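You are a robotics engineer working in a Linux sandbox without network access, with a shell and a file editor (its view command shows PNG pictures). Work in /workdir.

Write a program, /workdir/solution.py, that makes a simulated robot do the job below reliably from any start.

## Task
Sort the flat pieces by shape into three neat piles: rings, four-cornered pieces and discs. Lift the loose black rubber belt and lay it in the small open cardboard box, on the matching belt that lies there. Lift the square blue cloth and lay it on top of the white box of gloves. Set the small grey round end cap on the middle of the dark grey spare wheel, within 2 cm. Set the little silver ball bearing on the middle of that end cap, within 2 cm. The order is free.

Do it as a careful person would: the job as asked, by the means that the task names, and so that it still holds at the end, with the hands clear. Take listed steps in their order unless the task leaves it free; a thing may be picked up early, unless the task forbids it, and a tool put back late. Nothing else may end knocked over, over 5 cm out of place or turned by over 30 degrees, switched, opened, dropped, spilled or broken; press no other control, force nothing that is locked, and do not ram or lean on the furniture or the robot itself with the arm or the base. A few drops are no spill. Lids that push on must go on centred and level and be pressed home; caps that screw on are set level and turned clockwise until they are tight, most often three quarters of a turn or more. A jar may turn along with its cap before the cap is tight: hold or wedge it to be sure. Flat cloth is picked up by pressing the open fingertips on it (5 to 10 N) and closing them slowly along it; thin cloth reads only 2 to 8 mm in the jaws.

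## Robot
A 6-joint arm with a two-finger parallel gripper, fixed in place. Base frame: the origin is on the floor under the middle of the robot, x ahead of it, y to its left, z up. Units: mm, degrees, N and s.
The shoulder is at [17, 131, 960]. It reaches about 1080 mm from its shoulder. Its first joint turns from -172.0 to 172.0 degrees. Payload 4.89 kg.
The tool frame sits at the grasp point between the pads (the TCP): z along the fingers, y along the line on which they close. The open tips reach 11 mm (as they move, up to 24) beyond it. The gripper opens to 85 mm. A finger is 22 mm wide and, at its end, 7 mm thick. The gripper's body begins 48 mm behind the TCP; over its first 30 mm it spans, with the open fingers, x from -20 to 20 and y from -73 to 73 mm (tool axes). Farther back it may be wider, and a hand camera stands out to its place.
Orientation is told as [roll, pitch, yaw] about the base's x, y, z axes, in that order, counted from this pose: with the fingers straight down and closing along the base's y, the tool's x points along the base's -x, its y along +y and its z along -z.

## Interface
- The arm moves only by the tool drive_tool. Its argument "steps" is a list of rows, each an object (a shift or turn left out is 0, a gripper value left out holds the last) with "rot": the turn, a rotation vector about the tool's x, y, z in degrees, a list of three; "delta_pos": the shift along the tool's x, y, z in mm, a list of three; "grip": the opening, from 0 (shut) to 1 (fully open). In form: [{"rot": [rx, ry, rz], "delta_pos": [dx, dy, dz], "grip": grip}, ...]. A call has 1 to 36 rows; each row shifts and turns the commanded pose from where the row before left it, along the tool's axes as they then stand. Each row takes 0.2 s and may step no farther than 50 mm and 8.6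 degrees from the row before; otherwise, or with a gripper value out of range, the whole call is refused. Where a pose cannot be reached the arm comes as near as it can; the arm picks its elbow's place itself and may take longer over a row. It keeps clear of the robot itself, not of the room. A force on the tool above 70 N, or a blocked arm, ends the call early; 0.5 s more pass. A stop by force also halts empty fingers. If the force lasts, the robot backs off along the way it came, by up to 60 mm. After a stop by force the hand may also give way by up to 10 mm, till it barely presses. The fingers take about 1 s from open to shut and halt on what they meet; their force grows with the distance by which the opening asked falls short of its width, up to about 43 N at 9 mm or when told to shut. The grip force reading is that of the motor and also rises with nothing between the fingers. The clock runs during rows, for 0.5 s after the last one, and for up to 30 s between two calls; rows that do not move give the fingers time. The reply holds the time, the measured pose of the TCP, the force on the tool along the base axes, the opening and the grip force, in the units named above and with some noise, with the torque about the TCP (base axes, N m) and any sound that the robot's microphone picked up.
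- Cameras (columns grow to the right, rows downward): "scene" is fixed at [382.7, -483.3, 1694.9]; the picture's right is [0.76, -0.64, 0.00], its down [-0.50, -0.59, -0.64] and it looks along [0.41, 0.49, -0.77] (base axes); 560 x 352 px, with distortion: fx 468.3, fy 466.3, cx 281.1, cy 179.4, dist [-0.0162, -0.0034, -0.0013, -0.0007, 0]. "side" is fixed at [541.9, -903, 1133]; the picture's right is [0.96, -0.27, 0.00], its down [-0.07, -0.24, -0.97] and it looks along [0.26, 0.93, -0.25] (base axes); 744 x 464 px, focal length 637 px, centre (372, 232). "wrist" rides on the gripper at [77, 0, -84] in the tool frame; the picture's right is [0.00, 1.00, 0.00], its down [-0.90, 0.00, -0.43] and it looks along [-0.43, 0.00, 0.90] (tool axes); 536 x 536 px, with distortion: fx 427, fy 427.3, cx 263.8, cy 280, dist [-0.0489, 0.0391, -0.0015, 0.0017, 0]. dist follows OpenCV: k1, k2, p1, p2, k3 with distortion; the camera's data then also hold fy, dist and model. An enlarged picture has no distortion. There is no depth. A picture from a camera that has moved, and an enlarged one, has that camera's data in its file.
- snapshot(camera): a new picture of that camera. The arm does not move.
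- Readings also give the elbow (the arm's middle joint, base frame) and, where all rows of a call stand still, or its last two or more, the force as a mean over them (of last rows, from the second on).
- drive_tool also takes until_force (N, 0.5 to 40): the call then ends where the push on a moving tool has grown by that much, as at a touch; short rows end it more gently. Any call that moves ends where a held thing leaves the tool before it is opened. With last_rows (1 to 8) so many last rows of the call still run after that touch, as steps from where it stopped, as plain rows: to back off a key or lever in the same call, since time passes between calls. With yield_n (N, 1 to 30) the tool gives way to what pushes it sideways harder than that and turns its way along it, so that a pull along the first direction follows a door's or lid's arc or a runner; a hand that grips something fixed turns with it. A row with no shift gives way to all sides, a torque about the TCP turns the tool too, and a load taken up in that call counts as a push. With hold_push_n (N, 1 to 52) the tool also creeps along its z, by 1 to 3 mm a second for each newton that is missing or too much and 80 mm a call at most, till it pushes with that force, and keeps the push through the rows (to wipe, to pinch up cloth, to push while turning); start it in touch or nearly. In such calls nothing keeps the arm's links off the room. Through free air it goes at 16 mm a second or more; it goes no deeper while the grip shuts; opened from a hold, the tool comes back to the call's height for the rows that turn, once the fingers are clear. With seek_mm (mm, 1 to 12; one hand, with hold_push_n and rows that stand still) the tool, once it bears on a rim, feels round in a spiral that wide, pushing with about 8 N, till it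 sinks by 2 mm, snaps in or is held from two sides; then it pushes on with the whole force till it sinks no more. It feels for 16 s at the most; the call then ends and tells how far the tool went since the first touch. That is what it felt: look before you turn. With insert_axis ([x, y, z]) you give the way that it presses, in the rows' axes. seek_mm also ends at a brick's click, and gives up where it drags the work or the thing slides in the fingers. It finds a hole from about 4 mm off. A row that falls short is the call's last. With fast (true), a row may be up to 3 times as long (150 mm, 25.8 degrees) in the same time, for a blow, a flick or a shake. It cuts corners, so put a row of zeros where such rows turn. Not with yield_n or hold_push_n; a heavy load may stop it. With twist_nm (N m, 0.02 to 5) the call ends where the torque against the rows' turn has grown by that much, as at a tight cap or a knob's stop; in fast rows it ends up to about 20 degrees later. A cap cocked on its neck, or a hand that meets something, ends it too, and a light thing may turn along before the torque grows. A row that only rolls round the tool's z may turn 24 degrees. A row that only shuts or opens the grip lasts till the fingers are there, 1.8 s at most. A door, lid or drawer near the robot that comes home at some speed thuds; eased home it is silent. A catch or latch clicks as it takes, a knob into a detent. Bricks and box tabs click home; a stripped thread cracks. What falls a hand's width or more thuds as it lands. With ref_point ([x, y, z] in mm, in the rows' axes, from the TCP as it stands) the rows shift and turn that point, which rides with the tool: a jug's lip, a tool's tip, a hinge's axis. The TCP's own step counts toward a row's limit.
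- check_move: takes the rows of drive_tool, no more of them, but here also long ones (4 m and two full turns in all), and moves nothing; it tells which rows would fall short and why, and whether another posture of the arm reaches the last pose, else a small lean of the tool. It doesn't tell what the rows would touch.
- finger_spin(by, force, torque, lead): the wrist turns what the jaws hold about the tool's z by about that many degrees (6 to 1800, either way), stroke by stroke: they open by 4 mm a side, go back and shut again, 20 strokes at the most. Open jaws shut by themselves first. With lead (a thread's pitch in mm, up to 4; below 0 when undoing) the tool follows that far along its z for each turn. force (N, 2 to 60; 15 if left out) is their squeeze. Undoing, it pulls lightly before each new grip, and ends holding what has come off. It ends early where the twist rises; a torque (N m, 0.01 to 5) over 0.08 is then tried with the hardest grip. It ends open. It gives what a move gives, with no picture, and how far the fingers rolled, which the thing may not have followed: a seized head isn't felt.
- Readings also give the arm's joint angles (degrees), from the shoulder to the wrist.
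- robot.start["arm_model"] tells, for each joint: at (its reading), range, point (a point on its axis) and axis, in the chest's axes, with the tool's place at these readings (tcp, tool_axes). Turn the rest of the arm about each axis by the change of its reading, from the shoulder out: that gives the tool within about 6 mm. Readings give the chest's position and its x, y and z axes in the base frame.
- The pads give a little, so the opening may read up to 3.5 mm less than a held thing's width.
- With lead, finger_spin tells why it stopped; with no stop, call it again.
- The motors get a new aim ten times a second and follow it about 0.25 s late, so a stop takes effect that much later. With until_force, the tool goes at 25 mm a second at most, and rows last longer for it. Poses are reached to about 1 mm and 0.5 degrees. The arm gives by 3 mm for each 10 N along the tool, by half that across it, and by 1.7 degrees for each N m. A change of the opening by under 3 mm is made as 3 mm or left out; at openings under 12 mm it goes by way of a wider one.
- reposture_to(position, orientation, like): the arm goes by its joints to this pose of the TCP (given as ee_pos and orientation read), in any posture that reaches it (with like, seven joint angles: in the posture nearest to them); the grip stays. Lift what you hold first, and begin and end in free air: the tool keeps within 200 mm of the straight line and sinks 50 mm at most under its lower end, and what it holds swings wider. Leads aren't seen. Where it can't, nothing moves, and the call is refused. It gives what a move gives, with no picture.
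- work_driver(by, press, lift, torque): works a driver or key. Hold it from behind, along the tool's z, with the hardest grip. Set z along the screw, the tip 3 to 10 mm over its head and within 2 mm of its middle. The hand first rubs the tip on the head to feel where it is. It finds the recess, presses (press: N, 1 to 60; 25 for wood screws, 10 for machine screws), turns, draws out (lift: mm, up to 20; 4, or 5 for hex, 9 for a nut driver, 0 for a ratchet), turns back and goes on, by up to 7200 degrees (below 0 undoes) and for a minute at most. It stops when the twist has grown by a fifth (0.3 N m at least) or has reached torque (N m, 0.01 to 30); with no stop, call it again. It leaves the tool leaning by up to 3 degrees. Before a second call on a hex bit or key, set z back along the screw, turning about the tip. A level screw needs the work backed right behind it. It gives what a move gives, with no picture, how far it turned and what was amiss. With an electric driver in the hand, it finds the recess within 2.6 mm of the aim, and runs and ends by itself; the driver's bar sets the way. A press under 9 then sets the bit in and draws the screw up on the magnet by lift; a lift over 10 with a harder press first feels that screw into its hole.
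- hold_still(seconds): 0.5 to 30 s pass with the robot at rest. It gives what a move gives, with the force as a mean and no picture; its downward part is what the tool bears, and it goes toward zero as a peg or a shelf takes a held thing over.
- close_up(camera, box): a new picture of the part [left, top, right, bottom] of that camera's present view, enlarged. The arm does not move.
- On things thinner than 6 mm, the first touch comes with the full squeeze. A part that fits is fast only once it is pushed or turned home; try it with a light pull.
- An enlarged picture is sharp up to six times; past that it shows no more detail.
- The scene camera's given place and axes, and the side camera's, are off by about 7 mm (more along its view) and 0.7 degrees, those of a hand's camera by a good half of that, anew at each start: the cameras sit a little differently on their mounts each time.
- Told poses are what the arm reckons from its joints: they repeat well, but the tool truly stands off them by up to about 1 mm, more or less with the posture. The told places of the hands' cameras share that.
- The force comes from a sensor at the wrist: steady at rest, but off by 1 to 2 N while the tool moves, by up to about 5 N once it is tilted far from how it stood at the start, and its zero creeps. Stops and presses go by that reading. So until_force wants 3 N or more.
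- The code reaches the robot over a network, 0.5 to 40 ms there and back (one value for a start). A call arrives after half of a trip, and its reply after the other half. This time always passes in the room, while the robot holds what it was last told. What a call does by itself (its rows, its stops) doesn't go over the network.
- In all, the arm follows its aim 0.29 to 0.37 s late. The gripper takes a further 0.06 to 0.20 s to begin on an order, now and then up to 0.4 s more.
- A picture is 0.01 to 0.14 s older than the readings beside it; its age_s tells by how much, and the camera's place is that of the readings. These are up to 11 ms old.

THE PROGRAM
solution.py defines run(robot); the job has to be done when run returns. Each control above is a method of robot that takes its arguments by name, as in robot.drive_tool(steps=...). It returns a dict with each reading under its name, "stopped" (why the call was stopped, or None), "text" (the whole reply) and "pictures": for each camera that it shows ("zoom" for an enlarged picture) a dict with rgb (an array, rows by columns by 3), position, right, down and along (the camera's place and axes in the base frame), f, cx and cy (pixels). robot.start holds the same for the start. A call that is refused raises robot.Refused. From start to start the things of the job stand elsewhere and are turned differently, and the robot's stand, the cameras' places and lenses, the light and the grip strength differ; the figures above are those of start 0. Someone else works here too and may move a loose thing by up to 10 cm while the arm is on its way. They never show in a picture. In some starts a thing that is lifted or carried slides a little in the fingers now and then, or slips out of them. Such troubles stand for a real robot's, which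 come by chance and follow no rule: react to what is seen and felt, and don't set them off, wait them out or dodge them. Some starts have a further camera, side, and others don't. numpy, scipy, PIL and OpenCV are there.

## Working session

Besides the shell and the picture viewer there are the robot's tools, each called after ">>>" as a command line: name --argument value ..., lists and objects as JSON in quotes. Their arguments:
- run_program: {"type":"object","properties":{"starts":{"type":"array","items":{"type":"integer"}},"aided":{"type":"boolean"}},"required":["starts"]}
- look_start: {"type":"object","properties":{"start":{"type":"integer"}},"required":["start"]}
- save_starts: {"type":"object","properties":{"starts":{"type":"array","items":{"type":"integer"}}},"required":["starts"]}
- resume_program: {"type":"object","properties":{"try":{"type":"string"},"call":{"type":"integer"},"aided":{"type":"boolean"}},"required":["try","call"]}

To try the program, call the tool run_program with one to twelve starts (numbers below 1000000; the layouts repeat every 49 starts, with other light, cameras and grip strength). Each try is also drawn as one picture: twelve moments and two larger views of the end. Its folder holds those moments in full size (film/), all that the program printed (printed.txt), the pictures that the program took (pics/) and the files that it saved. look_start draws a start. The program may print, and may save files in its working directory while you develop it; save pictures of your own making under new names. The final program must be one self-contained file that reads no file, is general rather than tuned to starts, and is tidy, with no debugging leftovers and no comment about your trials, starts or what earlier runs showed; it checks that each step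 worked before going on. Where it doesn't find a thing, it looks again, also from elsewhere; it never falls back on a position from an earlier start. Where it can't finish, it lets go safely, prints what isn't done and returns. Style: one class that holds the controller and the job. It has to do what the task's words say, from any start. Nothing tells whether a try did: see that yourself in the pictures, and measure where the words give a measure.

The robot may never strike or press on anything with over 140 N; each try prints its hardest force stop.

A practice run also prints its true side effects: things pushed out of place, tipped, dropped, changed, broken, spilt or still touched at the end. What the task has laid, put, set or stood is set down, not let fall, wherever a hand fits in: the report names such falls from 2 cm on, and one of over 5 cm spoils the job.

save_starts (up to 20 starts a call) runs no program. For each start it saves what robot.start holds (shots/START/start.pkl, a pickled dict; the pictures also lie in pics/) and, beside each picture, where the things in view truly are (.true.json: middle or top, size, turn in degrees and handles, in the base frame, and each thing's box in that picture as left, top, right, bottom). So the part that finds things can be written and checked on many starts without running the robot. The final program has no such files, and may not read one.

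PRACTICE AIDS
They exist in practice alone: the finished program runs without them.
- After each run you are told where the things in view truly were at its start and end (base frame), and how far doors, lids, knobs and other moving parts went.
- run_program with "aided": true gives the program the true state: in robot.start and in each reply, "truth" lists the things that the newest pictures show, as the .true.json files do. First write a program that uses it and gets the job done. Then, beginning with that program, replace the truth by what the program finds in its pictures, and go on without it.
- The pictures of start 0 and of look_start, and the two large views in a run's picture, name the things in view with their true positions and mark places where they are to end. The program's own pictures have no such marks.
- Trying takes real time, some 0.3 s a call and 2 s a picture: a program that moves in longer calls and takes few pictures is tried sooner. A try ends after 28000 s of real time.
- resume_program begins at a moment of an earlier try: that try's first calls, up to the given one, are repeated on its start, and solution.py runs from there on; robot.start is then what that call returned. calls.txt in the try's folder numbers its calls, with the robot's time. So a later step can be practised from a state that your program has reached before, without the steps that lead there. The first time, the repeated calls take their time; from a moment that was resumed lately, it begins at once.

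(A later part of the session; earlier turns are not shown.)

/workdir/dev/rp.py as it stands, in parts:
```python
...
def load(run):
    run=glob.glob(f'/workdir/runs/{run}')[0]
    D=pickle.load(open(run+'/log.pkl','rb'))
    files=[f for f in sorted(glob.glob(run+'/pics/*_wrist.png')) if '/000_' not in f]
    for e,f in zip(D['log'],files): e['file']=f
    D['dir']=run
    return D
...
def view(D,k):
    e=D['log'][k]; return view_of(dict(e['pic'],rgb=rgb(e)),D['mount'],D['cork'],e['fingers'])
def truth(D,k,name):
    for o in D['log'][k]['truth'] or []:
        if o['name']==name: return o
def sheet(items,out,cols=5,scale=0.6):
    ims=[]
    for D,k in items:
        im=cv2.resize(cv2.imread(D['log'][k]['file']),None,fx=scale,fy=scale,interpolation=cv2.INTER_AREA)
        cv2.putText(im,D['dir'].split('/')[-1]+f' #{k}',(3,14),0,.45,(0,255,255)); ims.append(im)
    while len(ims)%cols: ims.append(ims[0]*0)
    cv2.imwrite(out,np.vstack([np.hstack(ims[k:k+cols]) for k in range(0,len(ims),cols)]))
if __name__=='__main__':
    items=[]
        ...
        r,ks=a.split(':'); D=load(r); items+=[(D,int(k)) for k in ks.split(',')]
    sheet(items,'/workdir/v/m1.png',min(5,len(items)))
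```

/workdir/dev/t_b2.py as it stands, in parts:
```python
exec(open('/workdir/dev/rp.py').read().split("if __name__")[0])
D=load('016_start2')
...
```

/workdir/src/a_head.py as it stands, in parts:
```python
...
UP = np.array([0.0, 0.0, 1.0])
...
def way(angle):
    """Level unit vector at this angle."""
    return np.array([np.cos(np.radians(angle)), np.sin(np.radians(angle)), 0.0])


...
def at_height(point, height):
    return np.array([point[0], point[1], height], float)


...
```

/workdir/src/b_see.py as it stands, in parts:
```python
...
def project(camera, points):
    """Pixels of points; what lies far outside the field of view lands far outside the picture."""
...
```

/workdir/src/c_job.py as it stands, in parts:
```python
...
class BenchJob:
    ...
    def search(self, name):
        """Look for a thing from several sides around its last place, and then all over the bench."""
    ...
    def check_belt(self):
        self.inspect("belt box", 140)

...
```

>>> run_program --starts '[0,3,5,6,7,8,10,11,13,14]' --aided true

```text
start 0: the program ran to its end; ended at 177 s after 98 calls; force stops 0; side effects: none; picture: runs/020_start0/film.png
truly, at the start (base frame, mm): roll end cap middle [744.0, 118.0, 788.0], turned -142.0 degrees; spare wheel middle [847.0, -25.0, 791.0], turned -23.0 degrees; ball bearing middle [720.0, -115.0, 783.0], turned -3.0 degrees; new belt middle [925.0, 350.0, 786.0]; belt box middle [756.0, 337.0, 796.0], turned -148.0 degrees; microfibre cloth middle [732.0, -252.0, 783.0], its own corners [[612.0, -140.0, 783.0], [618.0, -364.0, 784.0], [845.0, -359.0, 783.0], [838.0, -135.0, 784.0]], 100% lying open; box of nitrile gloves middle [986.0, -227.0, 813.0], turned -41.0 degrees; boxed belt middle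 [756.0, 337.0, 790.0]
truly, at the end (base frame, mm): roll end cap middle [845.0, -24.0, 811.0], turned 177.0 degrees; spare wheel middle [847.0, -25.0, 791.0], turned -23.0 degrees; ball bearing middle [846.0, -24.0, 822.0], turned 85.0 degrees; new belt middle [760.0, 341.0, 810.0]; belt box middle [756.0, 337.0, 796.0], turned -148.0 degrees; microfibre cloth middle [981.0, -225.0, 851.0], its own corners [[976.0, -202.0, 849.0], [882.0, -265.0, 815.0], [899.0, -264.0, 821.0], [1029.0, -225.0, 849.0]], 48% lying open; box of nitrile gloves middle [986.0, -227.0, 813.0], turned -41.0 degrees; drill clutch ring middle [1052.0, -406.0, 978.0], turned to 60.0 degrees (shut 0.0, open 120.0); yellow direction slider middle [1009.0, -426.0, 951.0], slid to 0.0 (shut -5.0, open 5.0); drill chuck middle [1081.0, -393.0, 978.0], turned to 0.0 degrees (shut 0.0, open 360.0); brown cordless drill middle [986.0, -437.0, 916.0], turned 25.0 degrees; drill trigger middle [1023.0, -420.0, 934.0], slid to -0.0 (shut 0.0, open 8.0); sole plate screw middle [1112.0, -56.0, 828.0], turned -90.0 degrees; brown-band battery middle [1005.0, -428.0, 811.0], turned 25.0 degrees; sole plate screw middle [1170.0, -47.0, 852.0], turned -90.0 degrees; black pen torch middle [1186.0, -250.0, 791.0], turned -90.0 degrees
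truly, parts that move: belt box lid turns from 0 (shut) to 150 (open) degrees: 150 at the start, 150 to 150 on the way, 150 at the end; worn bristle barrel turns from 0 (shut) to 360 (open) degrees: -0 at the start, -0 to -0 on the way, -0 at the end; white height cam turns from 0 (shut) to 180 (open) degrees: 0 at the start, 0 to 0 on the way, 0 at the end; yellow direction slider slides from -5 (shut) to 5 (open) mm: 0 at the start, 0 to 0 on the way, 0 at the end; drill clutch ring turns from 0 (shut) to 120 (open) degrees: 60 at the start, 60 to 60 on the way, 60 at the end; drill chuck turns from 0 (shut) to 360 (open) degrees: 0 at the start, 0 to 0 on the way, 0 at the end; drill trigger slides from 0 (shut) to 8 (open) mm: -0 at the start, -0 to -0 on the way, -0 at the end; east vacuum wheel turns from 0 (shut) to 360 (open) degrees: 0 at the start, 0 to 0 on the way, 0 at the end
All four steps are done and checked.
177s 30 pictures

start 3: the program ran to its end; ended at 167 s after 98 calls; force stops 0; side effects: none; picture: runs/020_start3/film.png
truly, at the start (base frame, mm): roll end cap middle [748.0, 166.0, 788.0], turned -132.0 degrees; spare wheel middle [923.0, 62.0, 791.0], turned -133.0 degrees; ball bearing middle [626.0, 19.0, 783.0], turned -25.0 degrees; new belt middle [875.0, 400.0, 786.0]; belt box middle [634.0, 360.0, 796.0], turned 169.0 degrees; microfibre cloth middle [682.0, -202.0, 783.0], its own corners [[562.0, -90.0, 783.0], [568.0, -314.0, 784.0], [795.0, -309.0, 783.0], [788.0, -85.0, 784.0]], 100% lying open; box of nitrile gloves middle [949.0, -186.0, 813.0], turned -80.0 degrees; belt box lid middle [611.0, 244.0, 845.0], turned to 150.0 degrees (shut 0.0, open 150.0); boxed belt middle [634.0, 360.0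, 790.0]
truly, at the end (base frame, mm): roll end cap middle [921.0, 61.0, 811.0], turned -176.0 degrees; spare wheel middle [923.0, 62.0, 791.0], turned -133.0 degrees; ball bearing middle [921.0, 61.0, 822.0], turned -19.0 degrees; new belt middle [636.0, 365.0, 803.0]; belt box middle [634.0, 360.0, 796.0], turned 169.0 degrees; microfibre cloth middle [942.0, -187.0, 851.0], its own corners [[969.0, -149.0, 849.0], [838.0, -172.0, 809.0], [849.0, -185.0, 809.0], [971.0, -214.0, 849.0]], 50% lying open; box of nitrile gloves middle [949.0, -186.0, 813.0], turned -80.0 degrees; drill clutch ring middle [1002.0, -356.0, 978.0], turned to 60.0 degrees (shut 0.0, open 120.0); drill chuck middle [1031.0, -343.0, 978.0], turned to 0.0 degrees (shut 0.0, open 360.0); yellow direction slider middle [959.0, -376.0, 951.0], slid to 0.0 (shut -5.0, open 5.0); drill trigger middle [973.0, -370.0, 934.0], slid to -0.0 (shut 0.0, open 8.0); brown cordless drill middle [936.0, -387.0, 916.0], turned 25.0 degrees; sole plate screw middle [1062.0, -6.0, 828.0], turned -90.0 degrees; brown-band battery middle [955.0, -378.0, 811.0], turned 25.0 degrees; sole plate screw middle [1120.0, 3.0, 852.0], turned -90.0 degrees; black pen torch middle [1136.0, -200.0, 791.0], turned -90.0 degrees
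truly, parts that move: belt box lid turns from 0 (shut) to 150 (open) degrees: 150 at the start, 150 to 150 on the way, 150 at the end; worn bristle barrel turns from 0 (shut) to 360 (open) degrees: -0 at the start, -0 to -0 on the way, -0 at the end; white height cam turns from 0 (shut) to 180 (open) degrees: 0 at the start, 0 to 0 on the way, 0 at the end; new bristle barrel turns from 0 (shut) to 360 (open) degrees: 0 at the start, 0 to 0 on the way, 0 at the end; west vacuum wheel turns from 0 (shut) to 360 (open) degrees: -0 at the start, -0 to -0 on the way, -0 at the end; east vacuum wheel turns from 0 (shut) to 360 (open) degrees: 0 at the start, 0 to 0 on the way, 0 at the end; drill chuck turns from 0 (shut) to 360 (open) degrees: 0 at the start, 0 to 0 on the way, 0 at the end; drill clutch ring turns from 0 (shut) to 120 (open) degrees: 60 at the start, 60 to 60 on the way, 60 at the end
All four steps are done and checked.
167s 30 pictures

start 5: the program ran to its end; ended at 171 s after 98 calls; force stops 0; side effects: none; picture: runs/020_start5/film.png
truly, at the start (base frame, mm): roll end cap middle [662.0, 131.0, 788.0], turned -15.0 degrees; spare wheel middle [931.0, 95.0, 791.0], turned 41.0 degrees; ball bearing middle [854.0, 202.0, 783.0], turned -94.0 degrees; new belt middle [925.0, 350.0, 786.0]; belt box middle [637.0, 482.0, 796.0], turned -91.0 degrees; microfibre cloth middle [732.0, -252.0, 783.0], its own corners [[612.0, -140.0, 783.0], [618.0, -364.0, 784.0], [845.0, -359.0, 783.0], [838.0, -135.0, 784.0]], 100% lying open; box of nitrile gloves middle [1005.0, -229.0, 813.0], turned -109.0 degrees
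truly, at the end (base frame, mm): roll end cap middle [929.0, 95.0, 811.0], turned 7.0 degrees; spare wheel middle [931.0, 95.0, 791.0], turned 41.0 degrees; ball bearing middle [929.0, 95.0, 822.0], turned -106.0 degrees; new belt middle [641.0, 483.0, 809.0]; belt box middle [637.0, 482.0, 796.0], turned -91.0 degrees; microfibre cloth middle [1001.0, -221.0, 848.0], its own corners [[1046.0, -214.0, 849.0], [957.0, -142.0, 791.0], [901.0, -180.0, 831.0], [1041.0, -245.0, 849.0]], 50% lying open; box of nitrile gloves middle [1005.0, -229.0, 813.0], turned -109.0 degrees; drill clutch ring middle [1052.0, -406.0, 978.0], turned to 60.0 degrees (shut 0.0, open 120.0); yellow direction slider middle [1009.0, -426.0, 951.0], slid to 0.0 (shut -5.0, open 5.0); drill chuck middle [1081.0, -393.0, 978.0], turned to 0.0 degrees (shut 0.0, open 360.0); brown cordless drill middle [986.0, -437.0, 916.0], turned 25.0 degrees; drill trigger middle [1023.0, -420.0, 934.0], slid to -0.0 (shut 0.0, open 8.0); sole plate screw middle [1112.0, -56.0, 828.0], turned -90.0 degrees; brown-band battery middle [1005.0, -428.0, 811.0], turned 25.0 degrees; sole plate screw middle [1170.0, -47.0, 852.0], turned -90.0 degrees; black pen torch middle [1186.0, -250.0, 791.0], turned -90.0 degrees
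truly, parts that move: belt box lid turns from 0 (shut) to 150 (open) degrees: 150 at the start, 150 to 150 on the way, 150 at the end; worn bristle barrel turns from 0 (shut) to 360 (open) degrees: -0 at the start, -0 to -0 on the way, -0 at the end; white height cam turns from 0 (shut) to 180 (open) degrees: 0 at the start, 0 to 0 on the way, 0 at the end; new bristle barrel turns from 0 (shut) to 360 (open) degrees: 0 at the start, 0 to 0 on the way, 0 at the end; east vacuum wheel turns from 0 (shut) to 360 (open) degrees: 0 at the start, 0 to 0 on the way, 0 at the end; west vacuum wheel turns from 0 (shut) to 360 (open) degrees: -0 at the start, -0 to -0 on the way, -0 at the end; drill trigger slides from 0 (shut) to 8 (open) mm: -0 at the start, -0 to -0 on the way, -0 at the end; drill clutch ring turns from 0 (shut) to 120 (open) degrees: 60 at the start, 60 to 60 on the way, 60 at the end
All four steps are done and checked.
171s 30 pictures

start 6: the program ran to its end; ended at 169 s after 98 calls; force stops 0; side effects: none; picture: runs/020_start6/film.png
truly, at the start (base frame, mm): roll end cap middle [564.0, 285.0, 788.0], turned 138.0 degrees; spare wheel middle [899.0, 54.0, 791.0], turned 70.0 degrees; ball bearing middle [659.0, 57.0, 783.0], turned 110.0 degrees; new belt middle [875.0, 350.0, 786.0]; belt box middle [608.0, 475.0, 796.0], turned -112.0 degrees; microfibre cloth middle [682.0, -252.0, 783.0], its own corners [[562.0, -140.0, 783.0], [569.0, -364.0, 784.0], [795.0, -359.0, 783.0], [788.0, -135.0, 784.0]], 100% lying open; box of nitrile gloves middle [927.0, -133.0, 813.0], turned 90.0 degrees; belt box lid middle [718.0, 431.0, 845.0], turned to 150.0 degrees (shut 0.0, open 150.0); boxed belt middle [608.0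, 475.0, 790.0]
truly, at the end (base frame, mm): roll end cap middle [898.0, 55.0, 811.0], turned 93.0 degrees; spare wheel middle [899.0, 54.0, 791.0], turned 70.0 degrees; ball bearing middle [898.0, 55.0, 822.0], turned 116.0 degrees; new belt middle [608.0, 470.0, 802.0]; belt box middle [608.0, 475.0, 796.0], turned -112.0 degrees; microfibre cloth middle [925.0, -132.0, 850.0], its own corners [[955.0, -96.0, 849.0], [834.0, -85.0, 803.0], [838.0, -136.0, 812.0], [954.0, -162.0, 849.0]], 52% lying open; box of nitrile gloves middle [927.0, -133.0, 813.0], turned 90.0 degrees; drill clutch ring middle [1002.0, -406.0, 978.0], turned to 60.0 degrees (shut 0.0, open 120.0); drill chuck middle [1031.0, -392.0, 978.0], turned to 0.0 degrees (shut 0.0, open 360.0); sole plate screw middle [1062.0, -56.0, 828.0], turned -90.0 degrees; yellow direction slider middle [959.0, -426.0, 951.0], slid to 0.0 (shut -5.0, open 5.0); drill trigger middle [973.0, -419.0, 934.0], slid to -0.0 (shut 0.0, open 8.0); brown cordless drill middle [936.0, -436.0, 916.0], turned 25.0 degrees; sole plate screw middle [1120.0, -47.0, 852.0], turned -90.0 degrees; worn bristle barrel middle [1086.0, 91.0, 820.0], turned to -0.0 degrees (shut 0.0, open 360.0); black pen torch middle [1136.0, -250.0, 791.0], turned -90.0 degrees
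truly, parts that move: belt box lid turns from 0 (shut) to 150 (open) degrees: 150 at the start, 150 to 150 on the way, 150 at the end; worn bristle barrel turns from 0 (shut) to 360 (open) degrees: -0 at the start, -0 to -0 on the way, -0 at the end; white height cam turns from 0 (shut) to 180 (open) degrees: 0 at the start, 0 to 0 on the way, 0 at the end; west vacuum wheel turns from 0 (shut) to 360 (open) degrees: -0 at the start, -0 to -0 on the way, -0 at the end; grey recline pedal turns from 0 (shut) to -14 (open) degrees: 0 at the start, 0 to 0 on the way, 0 at the end; east vacuum wheel turns from 0 (shut) to 360 (open) degrees: 0 at the start, 0 to 0 on the way, 0 at the end; yellow direction slider slides from -5 (shut) to 5 (open) mm: 0 at the start, 0 to 0 on the way, 0 at the end; drill trigger slides from 0 (shut) to 8 (open) mm: -0 at the start, -0 to -0 on the way, -0 at the end
All four steps are done and checked.
169s 30 pictures

start 7: the program ran to its end; ended at 174 s after 98 calls; force stops 0; side effects: none; picture: runs/020_start7/film.png
truly, at the start (base frame, mm): roll end cap middle [638.0, 276.0, 788.0], turned 16.0 degrees; spare wheel middle [618.0, 71.0, 791.0], turned -46.0 degrees; ball bearing middle [529.0, 1.0, 783.0], turned -38.0 degrees; new belt middle [825.0, 400.0, 786.0]; belt box middle [616.0, 561.0, 796.0], turned -121.0 degrees; microfibre cloth middle [632.0, -202.0, 783.0], its own corners [[512.0, -90.0, 783.0], [518.0, -314.0, 784.0], [745.0, -309.0, 783.0], [738.0, -85.0, 784.0]], 100% lying open; box of nitrile gloves middle [851.0, -78.0, 813.0], turned 77.0 degrees; belt box lid middle [717.0, 499.0, 845.0], turned to 150.0 degrees (shut 0.0, open 150.0)
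truly, at the end (base frame, mm): roll end cap middle [616.0, 70.0, 811.0], turned 7.0 degrees; spare wheel middle [618.0, 71.0, 791.0], turned -46.0 degrees; ball bearing middle [616.0, 70.0, 822.0], turned -31.0 degrees; new belt middle [615.0, 556.0, 801.0]; belt box middle [616.0, 561.0, 796.0], turned -121.0 degrees; microfibre cloth middle [846.0, -77.0, 851.0], its own corners [[879.0, -54.0, 849.0], [758.0, -20.0, 807.0], [765.0, -41.0, 814.0], [869.0, -111.0, 848.0]], 50% lying open; box of nitrile gloves middle [851.0, -78.0, 813.0], turned 77.0 degrees; drill clutch ring middle [952.0, -356.0, 978.0], turned to 60.0 degrees (shut 0.0, open 120.0); drill chuck middle [981.0, -343.0, 978.0], turned to 0.0 degrees (shut 0.0, open 360.0); sole plate screw middle [1012.0, -6.0, 828.0], turned -90.0 degrees; brown cordless drill middle [886.0, -387.0, 916.0], turned 25.0 degrees; sole plate screw middle [1070.0, 3.0, 852.0], turned -90.0 degrees; worn bristle barrel middle [1036.0, 141.0, 820.0], turned to -0.0 degrees (shut 0.0, open 360.0); brown-band battery middle [905.0, -378.0, 811.0], turned 25.0 degrees
truly, parts that move: belt box lid turns from 0 (shut) to 150 (open) degrees: 150 at the start, 150 to 150 on the way, 150 at the end; drill clutch ring turns from 0 (shut) to 120 (open) degrees: 60 at the start, 60 to 60 on the way, 60 at the end; yellow direction slider slides from -5 (shut) to 5 (open) mm: 0 at the start, 0 to 0 on the way, 0 at the end; drill trigger slides from 0 (shut) to 8 (open) mm: -0 at the start, -0 to -0 on the way, -0 at the end; worn bristle barrel turns from 0 (shut) to 360 (open) degrees: -0 at the start, -0 to -0 on the way, -0 at the end; white height cam turns from 0 (shut) to 180 (open) degrees: 0 at the start, 0 to 0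 on the way, 0 at the end; west vacuum wheel turns from 0 (shut) to 360 (open) degrees: -0 at the start, -0 to -0 on the way, -0 at the end; drill chuck turns from 0 (shut) to 360 (open) degrees: 0 at the start, 0 to 0 on the way, 0 at the end
All four steps are done and checked.
174s 30 pictures

start 8: the program ran to its end; ended at 169 s after 98 calls; force stops 0; side effects: none; picture: runs/020_start8/film.png
truly, at the start (base frame, mm): roll end cap middle [723.0, 218.0, 788.0], turned 100.0 degrees; spare wheel middle [817.0, 39.0, 791.0], turned 78.0 degrees; ball bearing middle [700.0, 20.0, 783.0], turned -95.0 degrees; new belt middle [825.0, 400.0, 786.0]; belt box middle [598.0, 376.0, 796.0], turned -106.0 degrees; microfibre cloth middle [632.0, -202.0, 783.0], its own corners [[512.0, -90.0, 783.0], [518.0, -314.0, 784.0], [745.0, -309.0, 783.0], [738.0, -85.0, 784.0]], 100% lying open; box of nitrile gloves middle [871.0, -160.0, 813.0], turned -7.0 degrees
truly, at the end (base frame, mm): roll end cap middle [815.0, 39.0, 811.0], turned 3.0 degrees; spare wheel middle [817.0, 39.0, 791.0], turned 78.0 degrees; ball bearing middle [816.0, 39.0, 822.0], turned -92.0 degrees; new belt middle [598.0, 375.0, 804.0]; belt box middle [598.0, 376.0, 796.0], turned -106.0 degrees; microfibre cloth middle [867.0, -156.0, 855.0], its own corners [[889.0, -145.0, 849.0], [759.0, -86.0, 847.0], [760.0, -125.0, 847.0], [885.0, -196.0, 849.0]], 54% lying open; box of nitrile gloves middle [871.0, -160.0, 813.0], turned -7.0 degrees; drill clutch ring middle [952.0, -356.0, 978.0], turned to 60.0 degrees (shut 0.0, open 120.0); drill chuck middle [981.0, -343.0, 978.0], turned to 0.0 degrees (shut 0.0, open 360.0); yellow direction slider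 middle [909.0, -376.0, 951.0], slid to 0.0 (shut -5.0, open 5.0); drill trigger middle [923.0, -370.0, 934.0], slid to -0.0 (shut 0.0, open 8.0); brown cordless drill middle [886.0, -387.0, 916.0], turned 25.0 degrees; sole plate screw middle [1012.0, -6.0, 828.0], turned -90.0 degrees; brown-band battery middle [905.0, -378.0, 811.0], turned 25.0 degrees; black pen torch middle [1086.0, -200.0, 791.0], turned -90.0 degrees
truly, parts that move: drill trigger slides from 0 (shut) to 8 (open) mm: -0 at the start, -0 to -0 on the way, -0 at the end; drill clutch ring turns from 0 (shut) to 120 (open) degrees: 60 at the start, 60 to 60 on the way, 60 at the end; yellow direction slider slides from -5 (shut) to 5 (open) mm: 0 at the start, 0 to 0 on the way, 0 at the end; belt box lid turns from 0 (shut) to 150 (open) degrees: 150 at the start, 150 to 150 on the way, 150 at the end; worn bristle barrel turns from 0 (shut) to 360 (open) degrees: -0 at the start, -0 to -0 on the way, -0 at the end; white height cam turns from 0 (shut) to 180 (open) degrees: 0 at the start, 0 to 0 on the way, 0 at the end; west vacuum wheel turns from 0 (shut) to 360 (open) degrees: -0 at the start, -0 to -0 on the way, -0 at the end; east vacuum wheel turns from 0 (shut) to 360 (open) degrees: 0 at the start, 0 to 0 on the way, 0 at the end
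All four steps are done and checked.
169s 30 pictures

start 10: the program ran to its end; ended at 183 s after 98 calls; force stops 0; side effects: none; picture: runs/020_start10/film.png
truly, at the start (base frame, mm): roll end cap middle [513.0, 128.0, 788.0], turned 37.0 degrees; spare wheel middle [735.0, 265.0, 791.0], turned -20.0 degrees; ball bearing middle [564.0, -17.0, 783.0], turned 171.0 degrees; new belt middle [825.0, 400.0, 786.0]; belt box middle [567.0, 548.0, 796.0], turned -131.0 degrees; microfibre cloth middle [632.0, -202.0, 783.0], its own corners [[512.0, -90.0, 783.0], [518.0, -314.0, 784.0], [745.0, -309.0, 783.0], [738.0, -85.0, 784.0]], 100% lying open; box of nitrile gloves middle [877.0, -158.0, 813.0], turned -161.0 degrees; belt box lid middle [657.0, 471.0, 845.0], turned to 150.0 degrees (shut 0.0, open 150.0); boxed belt middle [567.0, 548.0, 790.0]
truly, at the end (base frame, mm): roll end cap middle [734.0, 264.0, 811.0], turned 22.0 degrees; spare wheel middle [735.0, 265.0, 791.0], turned -20.0 degrees; ball bearing middle [736.0, 265.0, 822.0], turned -168.0 degrees; new belt middle [567.0, 551.0, 803.0]; belt box middle [567.0, 548.0, 796.0], turned -131.0 degrees; microfibre cloth middle [874.0, -159.0, 854.0], its own corners [[895.0, -132.0, 849.0], [745.0, -147.0, 847.0], [785.0, -246.0, 847.0], [913.0, -165.0, 849.0]], 62% lying open; box of nitrile gloves middle [877.0, -158.0, 813.0], turned -161.0 degrees; drill clutch ring middle [952.0, -356.0, 978.0], turned to 60.0 degrees (shut 0.0, open 120.0); drill chuck middle [981.0, -343.0, 978.0], turned to 0.0 degrees (shut 0.0, open 360.0); yellow direction slider middle [909.0, -376.0, 951.0], slid to 0.0 (shut -5.0, open 5.0); drill trigger middle [923.0, -370.0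, 934.0], slid to -0.0 (shut 0.0, open 8.0); brown cordless drill middle [886.0, -387.0, 916.0], turned 25.0 degrees; sole plate screw middle [1012.0, -6.0, 828.0], turned -90.0 degrees; brown-band battery middle [905.0, -378.0, 811.0], turned 25.0 degrees; black pen torch middle [1086.0, -200.0, 791.0], turned -90.0 degrees
truly, parts that move: belt box lid turns from 0 (shut) to 150 (open) degrees: 150 at the start, 150 to 150 on the way, 150 at the end; drill trigger slides from 0 (shut) to 8 (open) mm: -0 at the start, -0 to -0 on the way, -0 at the end; drill clutch ring turns from 0 (shut) to 120 (open) degrees: 60 at the start, 60 to 60 on the way, 60 at the end; yellow direction slider slides from -5 (shut) to 5 (open) mm: 0 at the start, 0 to 0 on the way, 0 at the end; worn bristle barrel turns from 0 (shut) to 360 (open) degrees: -0 at the start, -0 to -0 on the way, -0 at the end; white height cam turns from 0 (shut) to 180 (open) degrees: 0 at the start, 0 to 0 on the way, 0 at the end; west vacuum wheel turns from 0 (shut) to 360 (open) degrees: -0 at the start, -0 to -0 on the way, -0 at the end; grey recline pedal turns from 0 (shut) to -14 (open) degrees: 0 at the start, 0 to 0 on the way, 0 at the end
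All four steps are done and checked.
183s 30 pictures

start 11: the program ran to its end; ended at 177 s after 98 calls; force stops 0; side effects: none; picture: runs/020_start11/film.png
truly, at the start (base frame, mm): roll end cap middle [735.0, 314.0, 788.0], turned -141.0 degrees; spare wheel middle [893.0, 282.0, 791.0], turned 96.0 degrees; ball bearing middle [653.0, 117.0, 783.0], turned -158.0 degrees; new belt middle [875.0, 400.0, 786.0]; belt box middle [679.0, 499.0, 796.0], turned -30.0 degrees; microfibre cloth middle [682.0, -202.0, 783.0], its own corners [[562.0, -90.0, 783.0], [568.0, -314.0, 784.0], [795.0, -309.0, 783.0], [788.0, -85.0, 784.0]], 100% lying open; box of nitrile gloves middle [893.0, -187.0, 813.0], turned 103.0 degrees; boxed belt middle [679.0, 499.0, 790.0]
truly, at the end (base frame, mm): roll end cap middle [891.0, 281.0, 811.0], turned -161.0 degrees; spare wheel middle [893.0, 282.0, 791.0], turned 96.0 degrees; ball bearing middle [892.0, 281.0, 822.0], turned -153.0 degrees; new belt middle [678.0, 502.0, 802.0]; belt box middle [679.0, 499.0, 796.0], turned -30.0 degrees; microfibre cloth middle [890.0, -186.0, 851.0], its own corners [[908.0, -153.0, 849.0], [796.0, -153.0, 799.0], [802.0, -224.0, 814.0], [926.0, -207.0, 849.0]], 54% lying open; box of nitrile gloves middle [893.0, -187.0, 813.0], turned 103.0 degrees; drill clutch ring middle [1002.0, -356.0, 978.0], turned to 60.0 degrees (shut 0.0, open 120.0); yellow direction slider middle [959.0, -376.0, 951.0], slid to 0.0 (shut -5.0, open 5.0); drill chuck middle [1031.0, -343.0, 978.0], turned to 0.0 degrees (shut 0.0, open 360.0); brown cordless drill middle [936.0, -387.0, 916.0], turned 25.0 degrees; drill trigger middle [973.0, -370.0, 934.0], slid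 to -0.0 (shut 0.0, open 8.0); brown-band battery middle [955.0, -378.0, 811.0], turned 25.0 degrees; sole plate screw middle [1062.0, -6.0, 828.0], turned -90.0 degrees; black pen torch middle [1136.0, -200.0, 791.0], turned -90.0 degrees
truly, parts that move: belt box lid turns from 0 (shut) to 150 (open) degrees: 150 at the start, 150 to 150 on the way, 150 at the end; worn bristle barrel turns from 0 (shut) to 360 (open) degrees: -0 at the start, -0 to -0 on the way, -0 at the end; white height cam turns from 0 (shut) to 180 (open) degrees: 0 at the start, 0 to 0 on the way, 0 at the end; new bristle barrel turns from 0 (shut) to 360 (open) degrees: 0 at the start, 0 to 0 on the way, 0 at the end; west vacuum wheel turns from 0 (shut) to 360 (open) degrees: -0 at the start, -0 to -0 on the way, -0 at the end; yellow direction slider slides from -5 (shut) to 5 (open) mm: 0 at the start, 0 to 0 on the way, 0 at the end; drill trigger slides from 0 (shut) to 8 (open) mm: -0 at the start, -0 to -0 on the way, -0 at the end; drill clutch ring turns from 0 (shut) to 120 (open) degrees: 60 at the start, 60 to 60 on the way, 60 at the end
All four steps are done and checked.
177s 30 pictures

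start 13: the program ran to its end; ended at 178 s after 98 calls; force stops 0; side effects: none; picture: runs/020_start13/film.png
truly, at the start (base frame, mm): roll end cap middle [816.0, 361.0, 788.0], turned 101.0 degrees; spare wheel middle [757.0, 245.0, 791.0], turned -110.0 degrees; ball bearing middle [620.0, 239.0, 783.0], turned 15.0 degrees; new belt middle [925.0, 400.0, 786.0]; belt box middle [726.0, 558.0, 796.0], turned 107.0 degrees; microfibre cloth middle [732.0, -202.0, 783.0], its own corners [[612.0, -90.0, 783.0], [618.0, -314.0, 784.0], [845.0, -309.0, 783.0], [838.0, -85.0, 784.0]], 100% lying open; box of nitrile gloves middle [958.0, -97.0, 813.0], turned -113.0 degrees
truly, at the end (base frame, mm): roll end cap middle [755.0, 245.0, 811.0], turned 109.0 degrees; spare wheel middle [757.0, 245.0, 791.0], turned -110.0 degrees; ball bearing middle [756.0, 246.0, 822.0], turned 18.0 degrees; new belt middle [734.0, 561.0, 804.0]; belt box middle [726.0, 558.0, 796.0], turned 107.0 degrees; microfibre cloth middle [951.0, -97.0, 850.0], its own corners [[989.0, -86.0, 849.0], [868.0, -28.0, 811.0], [874.0, -43.0, 810.0], [958.0, -138.0, 849.0]], 48% lying open; box of nitrile gloves middle [958.0, -97.0, 813.0], turned -113.0 degrees; drill clutch ring middle [1052.0, -356.0, 978.0], turned to 60.0 degrees (shut 0.0, open 120.0); drill chuck middle [1081.0, -343.0, 978.0], turned to 0.0 degrees (shut 0.0, open 360.0); drill trigger middle [1023.0, -370.0, 934.0], slid to -0.0 (shut 0.0, open 8.0); brown cordless drill middle [986.0, -387.0, 916.0], turned 25.0 degrees; sole plate screw middle [1112.0, -6.0, 828.0], turned -90.0 degrees; sole plate screw middle [1170.0, 3.0, 852.0], turned -90.0 degrees; brown-band battery middle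 [1005.0, -378.0, 811.0], turned 25.0 degrees; worn bristle barrel middle [1136.0, 141.0, 820.0], turned to -0.0 degrees (shut 0.0, open 360.0)
truly, parts that move: belt box lid turns from 0 (shut) to 150 (open) degrees: 150 at the start, 150 to 150 on the way, 150 at the end; worn bristle barrel turns from 0 (shut) to 360 (open) degrees: -0 at the start, -0 to -0 on the way, -0 at the end; white height cam turns from 0 (shut) to 180 (open) degrees: 0 at the start, 0 to 0 on the way, 0 at the end; west vacuum wheel turns from 0 (shut) to 360 (open) degrees: -0 at the start, -0 to -0 on the way, -0 at the end; drill trigger slides from 0 (shut) to 8 (open) mm: -0 at the start, -0 to -0 on the way, -0 at the end; drill clutch ring turns from 0 (shut) to 120 (open) degrees: 60 at the start, 60 to 60 on the way, 60 at the end; drill chuck turns from 0 (shut) to 360 (open) degrees: 0 at the start, 0 to 0 on the way, 0 at the end; yellow direction slider slides from -5 (shut) to 5 (open) mm: 0 at the start, 0 to 0 on the way, 0 at the end
All four steps are done and checked.
178s 30 pictures

start 14: the program ran to its end; ended at 175 s after 98 calls; force stops 0; side effects: none; picture: runs/020_start14/film.png
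truly, at the start (base frame, mm): roll end cap middle [644.0, 243.0, 788.0], turned -141.0 degrees; spare wheel middle [958.0, 107.0, 791.0], turned -66.0 degrees; ball bearing middle [781.0, -53.0, 783.0], turned -144.0 degrees; new belt middle [875.0, 400.0, 786.0]; belt box middle [625.0, 545.0, 796.0], turned -73.0 degrees; microfibre cloth middle [682.0, -202.0, 783.0], its own corners [[562.0, -90.0, 783.0], [569.0, -314.0, 784.0], [795.0, -309.0, 783.0], [788.0, -85.0, 784.0]], 100% lying open; box of nitrile gloves middle [950.0, -95.0, 813.0], turned -102.0 degrees; brown cordless drill middle [936.0, -386.0, 916.0], turned 25.0 degrees; drill trigger middle [973.0, -369.0, 934.0], slid to -0.0 (shut 0.0, open 8.0)
truly, at the end (base frame, mm): roll end cap middle [955.0, 107.0, 811.0], turned -173.0 degrees; spare wheel middle [958.0, 107.0, 791.0], turned -66.0 degrees; ball bearing middle [956.0, 107.0, 822.0], turned -138.0 degrees; new belt middle [625.0, 551.0, 809.0]; belt box middle [625.0, 545.0, 796.0], turned -73.0 degrees; microfibre cloth middle [951.0, -94.0, 851.0], its own corners [[984.0, -71.0, 849.0], [866.0, -29.0, 808.0], [868.0, -71.0, 815.0], [966.0, -137.0, 849.0]], 51% lying open; box of nitrile gloves middle [950.0, -95.0, 813.0], turned -102.0 degrees; drill clutch ring middle [1002.0, -356.0, 978.0], turned to 60.0 degrees (shut 0.0, open 120.0); drill chuck middle [1031.0, -342.0, 978.0], turned to 0.0 degrees (shut 0.0, open 360.0); sole plate screw middle [1062.0, -6.0, 828.0], turned -90.0 degrees; drill trigger middle [973.0, -369.0, 934.0], slid to -0.0 (shut 0.0, open 8.0); brown cordless drill middle [936.0, -386.0, 916.0], turned 25.0 degrees; sole plate screw middle [1120.0, 3.0, 852.0], turned -90.0 degrees; worn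 bristle barrel middle [1086.0, 141.0, 820.0], turned to -0.0 degrees (shut 0.0, open 360.0); black pen torch middle [1136.0, -200.0, 791.0], turned -90.0 degrees; brown-band battery middle [955.0, -377.0, 811.0], turned 25.0 degrees
truly, parts that move: drill trigger slides from 0 (shut) to 8 (open) mm: -0 at the start, -0 to -0 on the way, -0 at the end; belt box lid turns from 0 (shut) to 150 (open) degrees: 150 at the start, 150 to 150 on the way, 150 at the end; worn bristle barrel turns from 0 (shut) to 360 (open) degrees: -0 at the start, -0 to -0 on the way, -0 at the end; white height cam turns from 0 (shut) to 180 (open) degrees: 0 at the start, 0 to 0 on the way, 0 at the end; new bristle barrel turns from 0 (shut) to 360 (open) degrees: 0 at the start, 0 to 0 on the way, 0 at the end; east vacuum wheel turns from 0 (shut) to 360 (open) degrees: 0 at the start, 0 to 0 on the way, 0 at the end; west vacuum wheel turns from 0 (shut) to 360 (open) degrees: -0 at the start, -0 to -0 on the way, -0 at the end; drill clutch ring turns from 0 (shut) to 120 (open) degrees: 60 at the start, 60 to 60 on the way, 60 at the end
All four steps are done and checked.
175s 30 pictures
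```

```bash
cd /workdir && cat > dev/t_belt.py <<'EOF'
import sys
exec(open('/workdir/dev/rp.py').read().split("if __name__")[0])
import re
ims=[]
for run in sys.argv[1:]:
  for d in sorted(glob.glob(f'/workdir/runs/{run}'),key=lambda x:int(x.split('start')[-1])):
    D=load(d.split('/')[-1]); tr=open(d+'/trace.txt').read()
    k=int(re.findall(r'>> check_belt.*?picture #(\d+)',tr,re.S)[-1])
    b=truth(D,k,'belt box'); t=truth(D,k,'new belt'); lo=truth(D,k,'boxed belt')
    seg=tr.split('>> box_belt')[-1].split('>> check_belt')[0]
    L=[l for l in seg.splitlines() if 'drive' in l]
    rel=[float(x) for x in re.search(r'-> \[(.*?)\]',L[-2]).group(1).split(',')]
    u=(at_height(rel,0)-at_height(b['centre'],0)); r=np.linalg.norm(u); u/=r; A=np.array([u,np.cross(UP,u),UP])
    o=at_height(b['centre'],780)
    print(d.split('/')[-1],'pinch r %.1f z %.1f lean %.0f %.0f'%(r,rel[2]-780,rel[4],rel[5]),'belt',A@(t['centre']-o),'top',t['top_z']-780,'z',[c[2]-780 for c in t['corners']],'low',lo and A@(lo['centre']-o))
    v=view(D,k); steps=np.arange(-90,90,.6)
    P=o+UP*24+steps[:,None,None]*A[0]*-1+steps[None,:,None]*A[1]*-1
    im=cv2.remap(cv2.imread(D['log'][k]['file']),np.float32(project(v,P)),None,cv2.INTER_CUBIC)
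    cv2.putText(im,d.split('/')[-1],(3,14),0,.45,(0,255,255)); ims.append(im)
while len(ims)%5: ims.append(ims[0]*0)
cv2.imwrite('/workdir/v/m1.png',np.vstack([np.hstack(ims[k:k+5]) for k in range(0,len(ims),5)]))
EOF
python dev/t_belt.py '020*' '016*'
```

```text
020_start0 pinch r 54.0 z 17.4 lean 0 0 belt [-3.  -4.8 30. ] top 46.0 z [36.0, 34.0, 32.0, 18.0] low [ 0.  0. 10.]
020_start3 pinch r 51.6 z 17.4 lean -0 0 belt [-2.9  4.5 23. ] top 45.0 z [24.0, 32.0, 21.0, 18.0] low [ 0.  0. 10.]
020_start5 pinch r 52.6 z 17.8 lean -0 -0 belt [-2.1 -3.6 29. ] top 46.0 z [34.0, 33.0, 18.0, 31.0] low [ 0.  0. 10.]
020_start6 pinch r 55.5 z 19.7 lean -0 -0 belt [ 4.5 -2.1 22. ] top 31.0 z [19.0, 30.0, 16.0, 22.0] low [ 0.  0. 10.]
020_start7 pinch r 55.7 z 17.3 lean 0 -0 belt [ 4.6 -2.2 21. ] top 31.0 z [18.0, 30.0, 17.0, 22.0] low [ 0.  0. 10.]
020_start8 pinch r 53.3 z 18.1 lean -0 -0 belt [ 0.9 -0.5 24. ] top 30.0 z [18.0, 30.0, 30.0, 30.0] low [ 0.  0. 10.]
020_start10 pinch r 53.3 z 18.7 lean 0 0 belt [-3.   0.3 23. ] top 30.0 z [18.0, 28.0, 18.0, 28.0] low [ 0.  0. 10.]
020_start11 pinch r 55.6 z 18.0 lean 0 0 belt [ 3.2  0.2 22. ] top 30.0 z [18.0, 27.0, 18.0, 25.0] low [ 0.  0. 10.]
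020_start13 pinch r 51.0 z 15.8 lean 0 0 belt [-6.3  5.8 24. ] top 46.0 z [32.0, 27.0, 17.0, 20.0] low [ 2.2  0.  10. ]
020_start14 pinch r 52.2 z 16.1 lean -0 0 belt [ 2.8 -5.3 29. ] top 44.0 z [33.0, 34.0, 19.0, 31.0] low [ 0.  0. 10.]
016_start2 pinch r 54.0 z 17.8 lean -0 0 belt [ 1.   0.3 24. ] top 30.0 z [30.0, 18.0, 30.0, 30.0] low [ 0.  0. 10.]
016_start4 pinch r 54.1 z 21.3 lean 20 -0 belt [ 5.6 -1.6 21. ] top 31.0 z [19.0, 30.0, 16.0, 21.0] low [-0.3  1.  10. ]
016_start9 pinch r 53.4 z 18.7 lean -0 0 belt [ 3.4 -3.7 24. ] top 31.0 z [19.0, 28.0, 19.0, 30.0] low [ 0.  0. 10.]
016_start12 pinch r 52.8 z 22.1 lean 20 -0 belt [ 0.6 -0.8 24. ] top 30.0 z [30.0, 30.0, 18.0, 30.0] low [ 0.  0. 10.]
016_start18 pinch r 55.5 z 21.4 lean 20 0 belt [ 5.8 -2.7 22. ] top 31.0 z [19.0, 30.0, 16.0, 24.0] low [ 0.  0. 10.]
016_start34 pinch r 53.0 z 18.3 lean -0 0 belt [ 0.1  2.2 24. ] top 31.0 z [29.0, 18.0, 18.0, 18.0] low [ 0.  0. 10.]
```

View /workdir/v/m1.png

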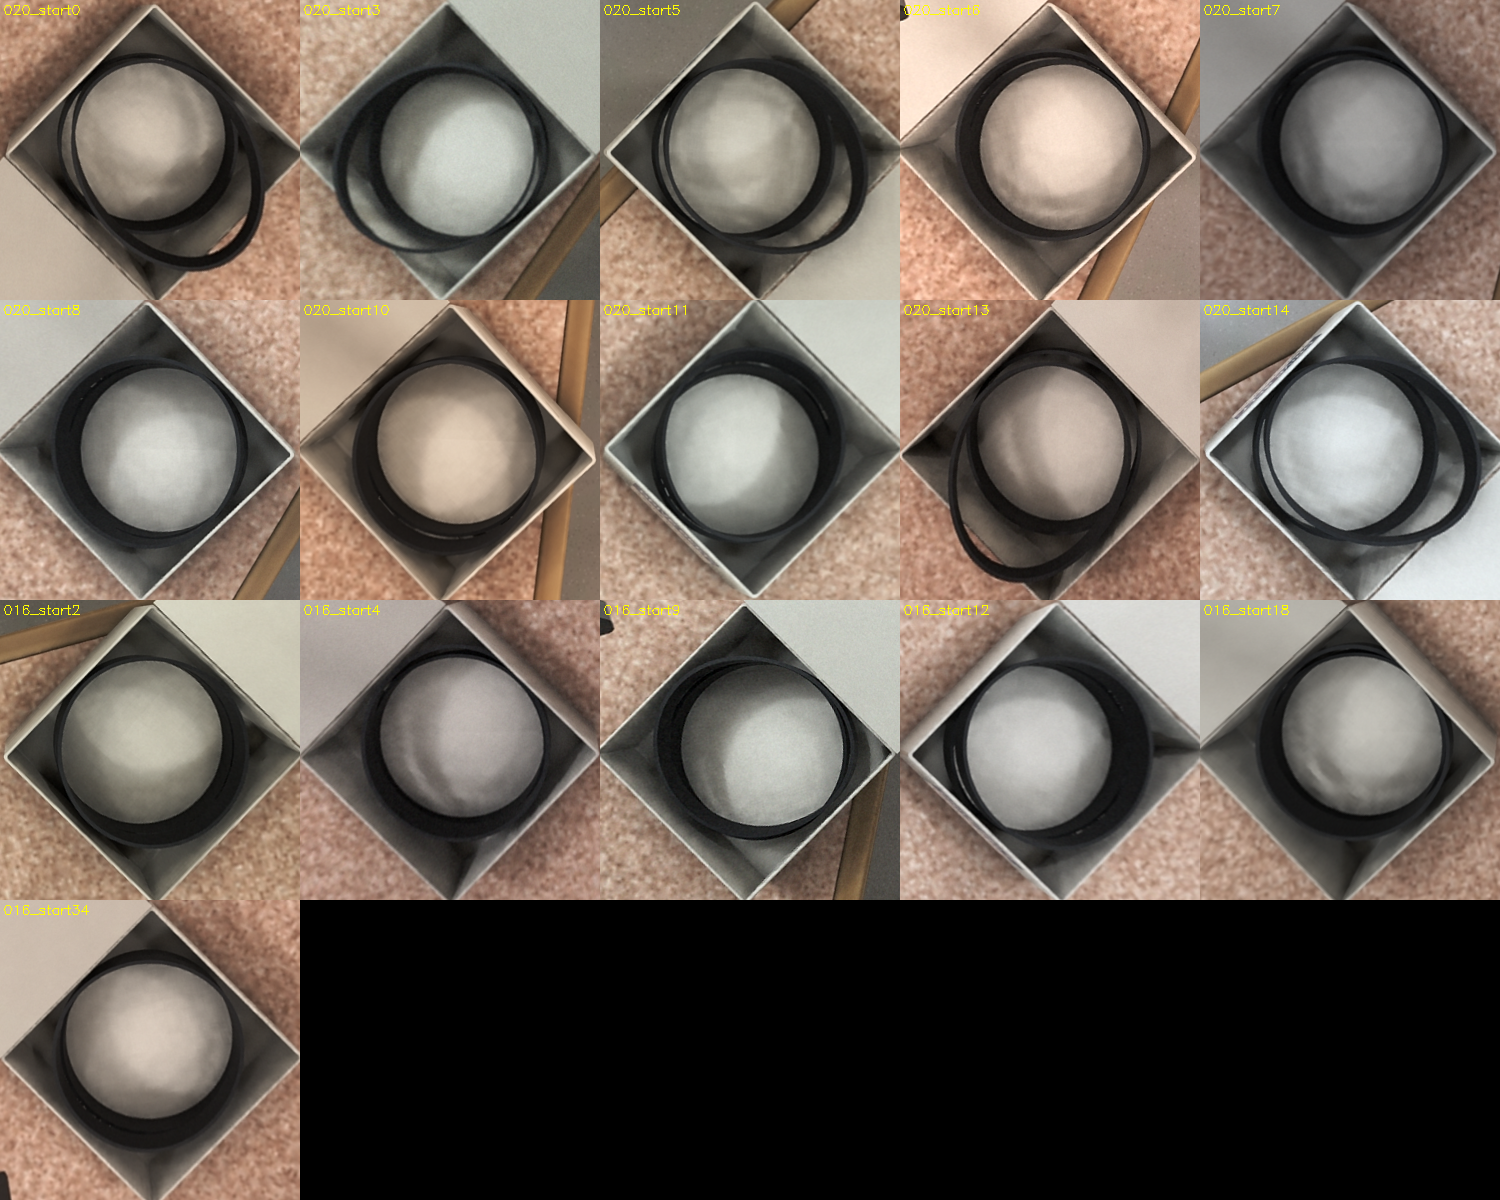

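```bash
cd /workdir && cat > dev/t_hang.py <<'EOF'
import sys
exec(open('/workdir/dev/rp.py').read().split("if __name__")[0])
items=[]
for run in sys.argv[1:]:
  for d in sorted(glob.glob(f'/workdir/runs/{run}'),key=lambda x:int(x.split('start')[-1])):
    D=load(d.split('/')[-1])
    for k,e in enumerate(D['log']):
        if e['held']=='belt':
            t=truth(D,k,'new belt'); b=truth(D,k,'belt box'); p=e['pose']
            u=way(p[3]+90); u=u*np.sign((t['centre']-p[:3])@u); A=np.array([u,np.cross(UP,u),UP])
            print(D['dir'].split('/')[-1],k,'lean %.0f'%p[4],'centre',A@(t['centre']-p[:3]),'box',(A@(b['centre']-p[:3]))[:2],((np.array(t['corners'])-p[:3])@A.T).round().tolist())
            items.append((D,k))
sheet(items[:10],'/workdir/v/m1.png',5,0.56)
EOF
python dev/t_hang.py '020*' '016*'; cat dev/explore7.py | head -50
```

```text
020_start0 10 lean 0 centre [ 38.2  -4.5 -24.9] box [18.5  1.2] [[66.0, 36.0, -43.0], [9.0, 42.0, -4.0], [10.0, -51.0, -4.0], [66.0, -46.0, -44.0]]
020_start3 10 lean -0 centre [ 39.1   6.9 -23.2] box [16.7 -0.1] [[7.0, -40.0, -2.0], [67.0, -34.0, -34.0], [70.0, 50.0, -42.0], [11.0, 52.0, -7.0]]
020_start5 10 lean -0 centre [ 36.7   4.7 -24.2] box [16.9 -2.4] [[65.0, 48.0, -41.0], [8.0, 50.0, -4.0], [8.0, -44.0, -4.0], [61.0, -39.0, -37.0]]
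020_start6 10 lean 0 centre [ 45.   -2.4 -22.9] box [21.1  0.3] [[9.0, -41.0, -4.0], [83.0, -38.0, -42.0], [82.0, 32.0, -40.0], [7.0, 37.0, -3.0]]
020_start7 10 lean -0 centre [ 43.8 -10.6 -19.7] box [21.2 -2.1] [[9.0, -49.0, -5.0], [79.0, -52.0, -39.0], [78.0, 23.0, -34.0], [7.0, 35.0, -2.0]]
020_start8 10 lean 0 centre [ 39.4  -9.7 -22.4] box [18.5  2.1] [[10.0, -55.0, -8.0], [70.0, -53.0, -42.0], [72.0, 27.0, -35.0], [8.0, 38.0, -2.0]]
020_start10 10 lean -0 centre [ 42.9  -5.7 -25.4] box [19.3 -0.5] [[11.0, -46.0, -4.0], [79.0, -43.0, -47.0], [78.0, 25.0, -46.0], [8.0, 37.0, -2.0]]
020_start11 10 lean -0 centre [ 28.2   3.4 -32.1] box [19.2  0.7] [[48.0, 49.0, -50.0], [7.0, 52.0, -7.0], [7.0, -47.0, -6.0], [46.0, -44.0, -43.0]]
020_start13 10 lean -0 centre [ 39.7  -3.7 -25.7] box [16.4 -0. ] [[71.0, -43.0, -46.0], [70.0, 36.0, -42.0], [8.0, 41.0, -4.0], [9.0, -48.0, -5.0]]
020_start14 10 lean -0 centre [ 42.2  -4.1 -25. ] box [17.6  0.3] [[76.0, 30.0, -47.0], [8.0, 40.0, -5.0], [11.0, -47.0, -4.0], [78.0, -41.0, -46.0]]
016_start2 10 lean -0 centre [ 33.3  -0.7 -27.1] box [19.5  0.7] [[58.0, 43.0, -45.0], [8.0, 48.0, -6.0], [9.0, -50.0, -5.0], [57.0, -46.0, -40.0]]
016_start4 10 lean 20 centre [ 41.9  -7.6 -26.9] box [18.9 -1.7] [[76.0, -48.0, -47.0], [75.0, 26.0, -43.0], [7.0, 37.0, -7.0], [8.0, -45.0, -7.0]]
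016_start9 10 lean -0 centre [ 37.4  -9.  -24.4] box [17.9  0.9] [[8.0, -53.0, -6.0], [65.0, -53.0, -44.0], [66.0, 30.0, -38.0], [9.0, 40.0, -4.0]]
016_start12 10 lean 21 centre [ 37.   -7.8 -30. ] box [19.1 -0.4] [[64.0, 33.0, -44.0], [6.0, 38.0, -8.0], [7.0, -51.0, -9.0], [67.0, -49.0, -51.0]]
016_start18 10 lean 26 centre [ 43.3   3.6 -24.3] box [18.3  0.1] [[80.0, -31.0, -40.0], [79.0, 41.0, -43.0], [8.0, 46.0, -11.0], [7.0, -37.0, -3.0]]
016_start34 10 lean 0 centre [ 43.5   4.7 -17. ] box [18.6 -0.9] [[75.0, -36.0, -29.0], [79.0, 44.0, -32.0], [12.0, 49.0, -3.0], [8.0, -41.0, -2.0]]
def dirv(a): return np.array([np.cos(np.radians(a)), np.sin(np.radians(a)), 0])
def run(robot):
    b = Base(robot)
    b.grip = 0
    Z = np.array([0,0,1.])
    g = np.array([670, 310, 821.5])
    a = -79
    S = orient(a+90)
    def at(f, h): return g + dirv(a)*(53.5-f) + Z*h
    def rep(tag):
        b.snap()
        t = b.truth['new belt']
        M = np.array([-dirv(a), dirv(a-90), Z]); o = np.array([670,310,796.])
        print(tag, (M @ (np.array(t['centre'])-o)).round(), ((np.array(t['corners'])-o) @ M.T).round().tolist(), t['top_z'])
    b.go(b.p + Z*60, step=30)
    b.go(at(35, 100), S, step=30)
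    b.go(at(35, 55), S, step=15)
    rep('a')
    b.go(at(20, 35), S, step=8)
    rep('b')
    b.go(at(5, 15), S, step=8)
    rep('c')
    b.go(at(0, 0), S, step=4, until_force=4)
    rep('d')
    b.setgrip(0.13)
    rep('e')
    b.go(at(0, 110), S, step=20)
    b.go(g + Z*110, orient(), step=20)
    rep('f')
    b.watch(g-Z*20, 80, cams=('scene',))
```

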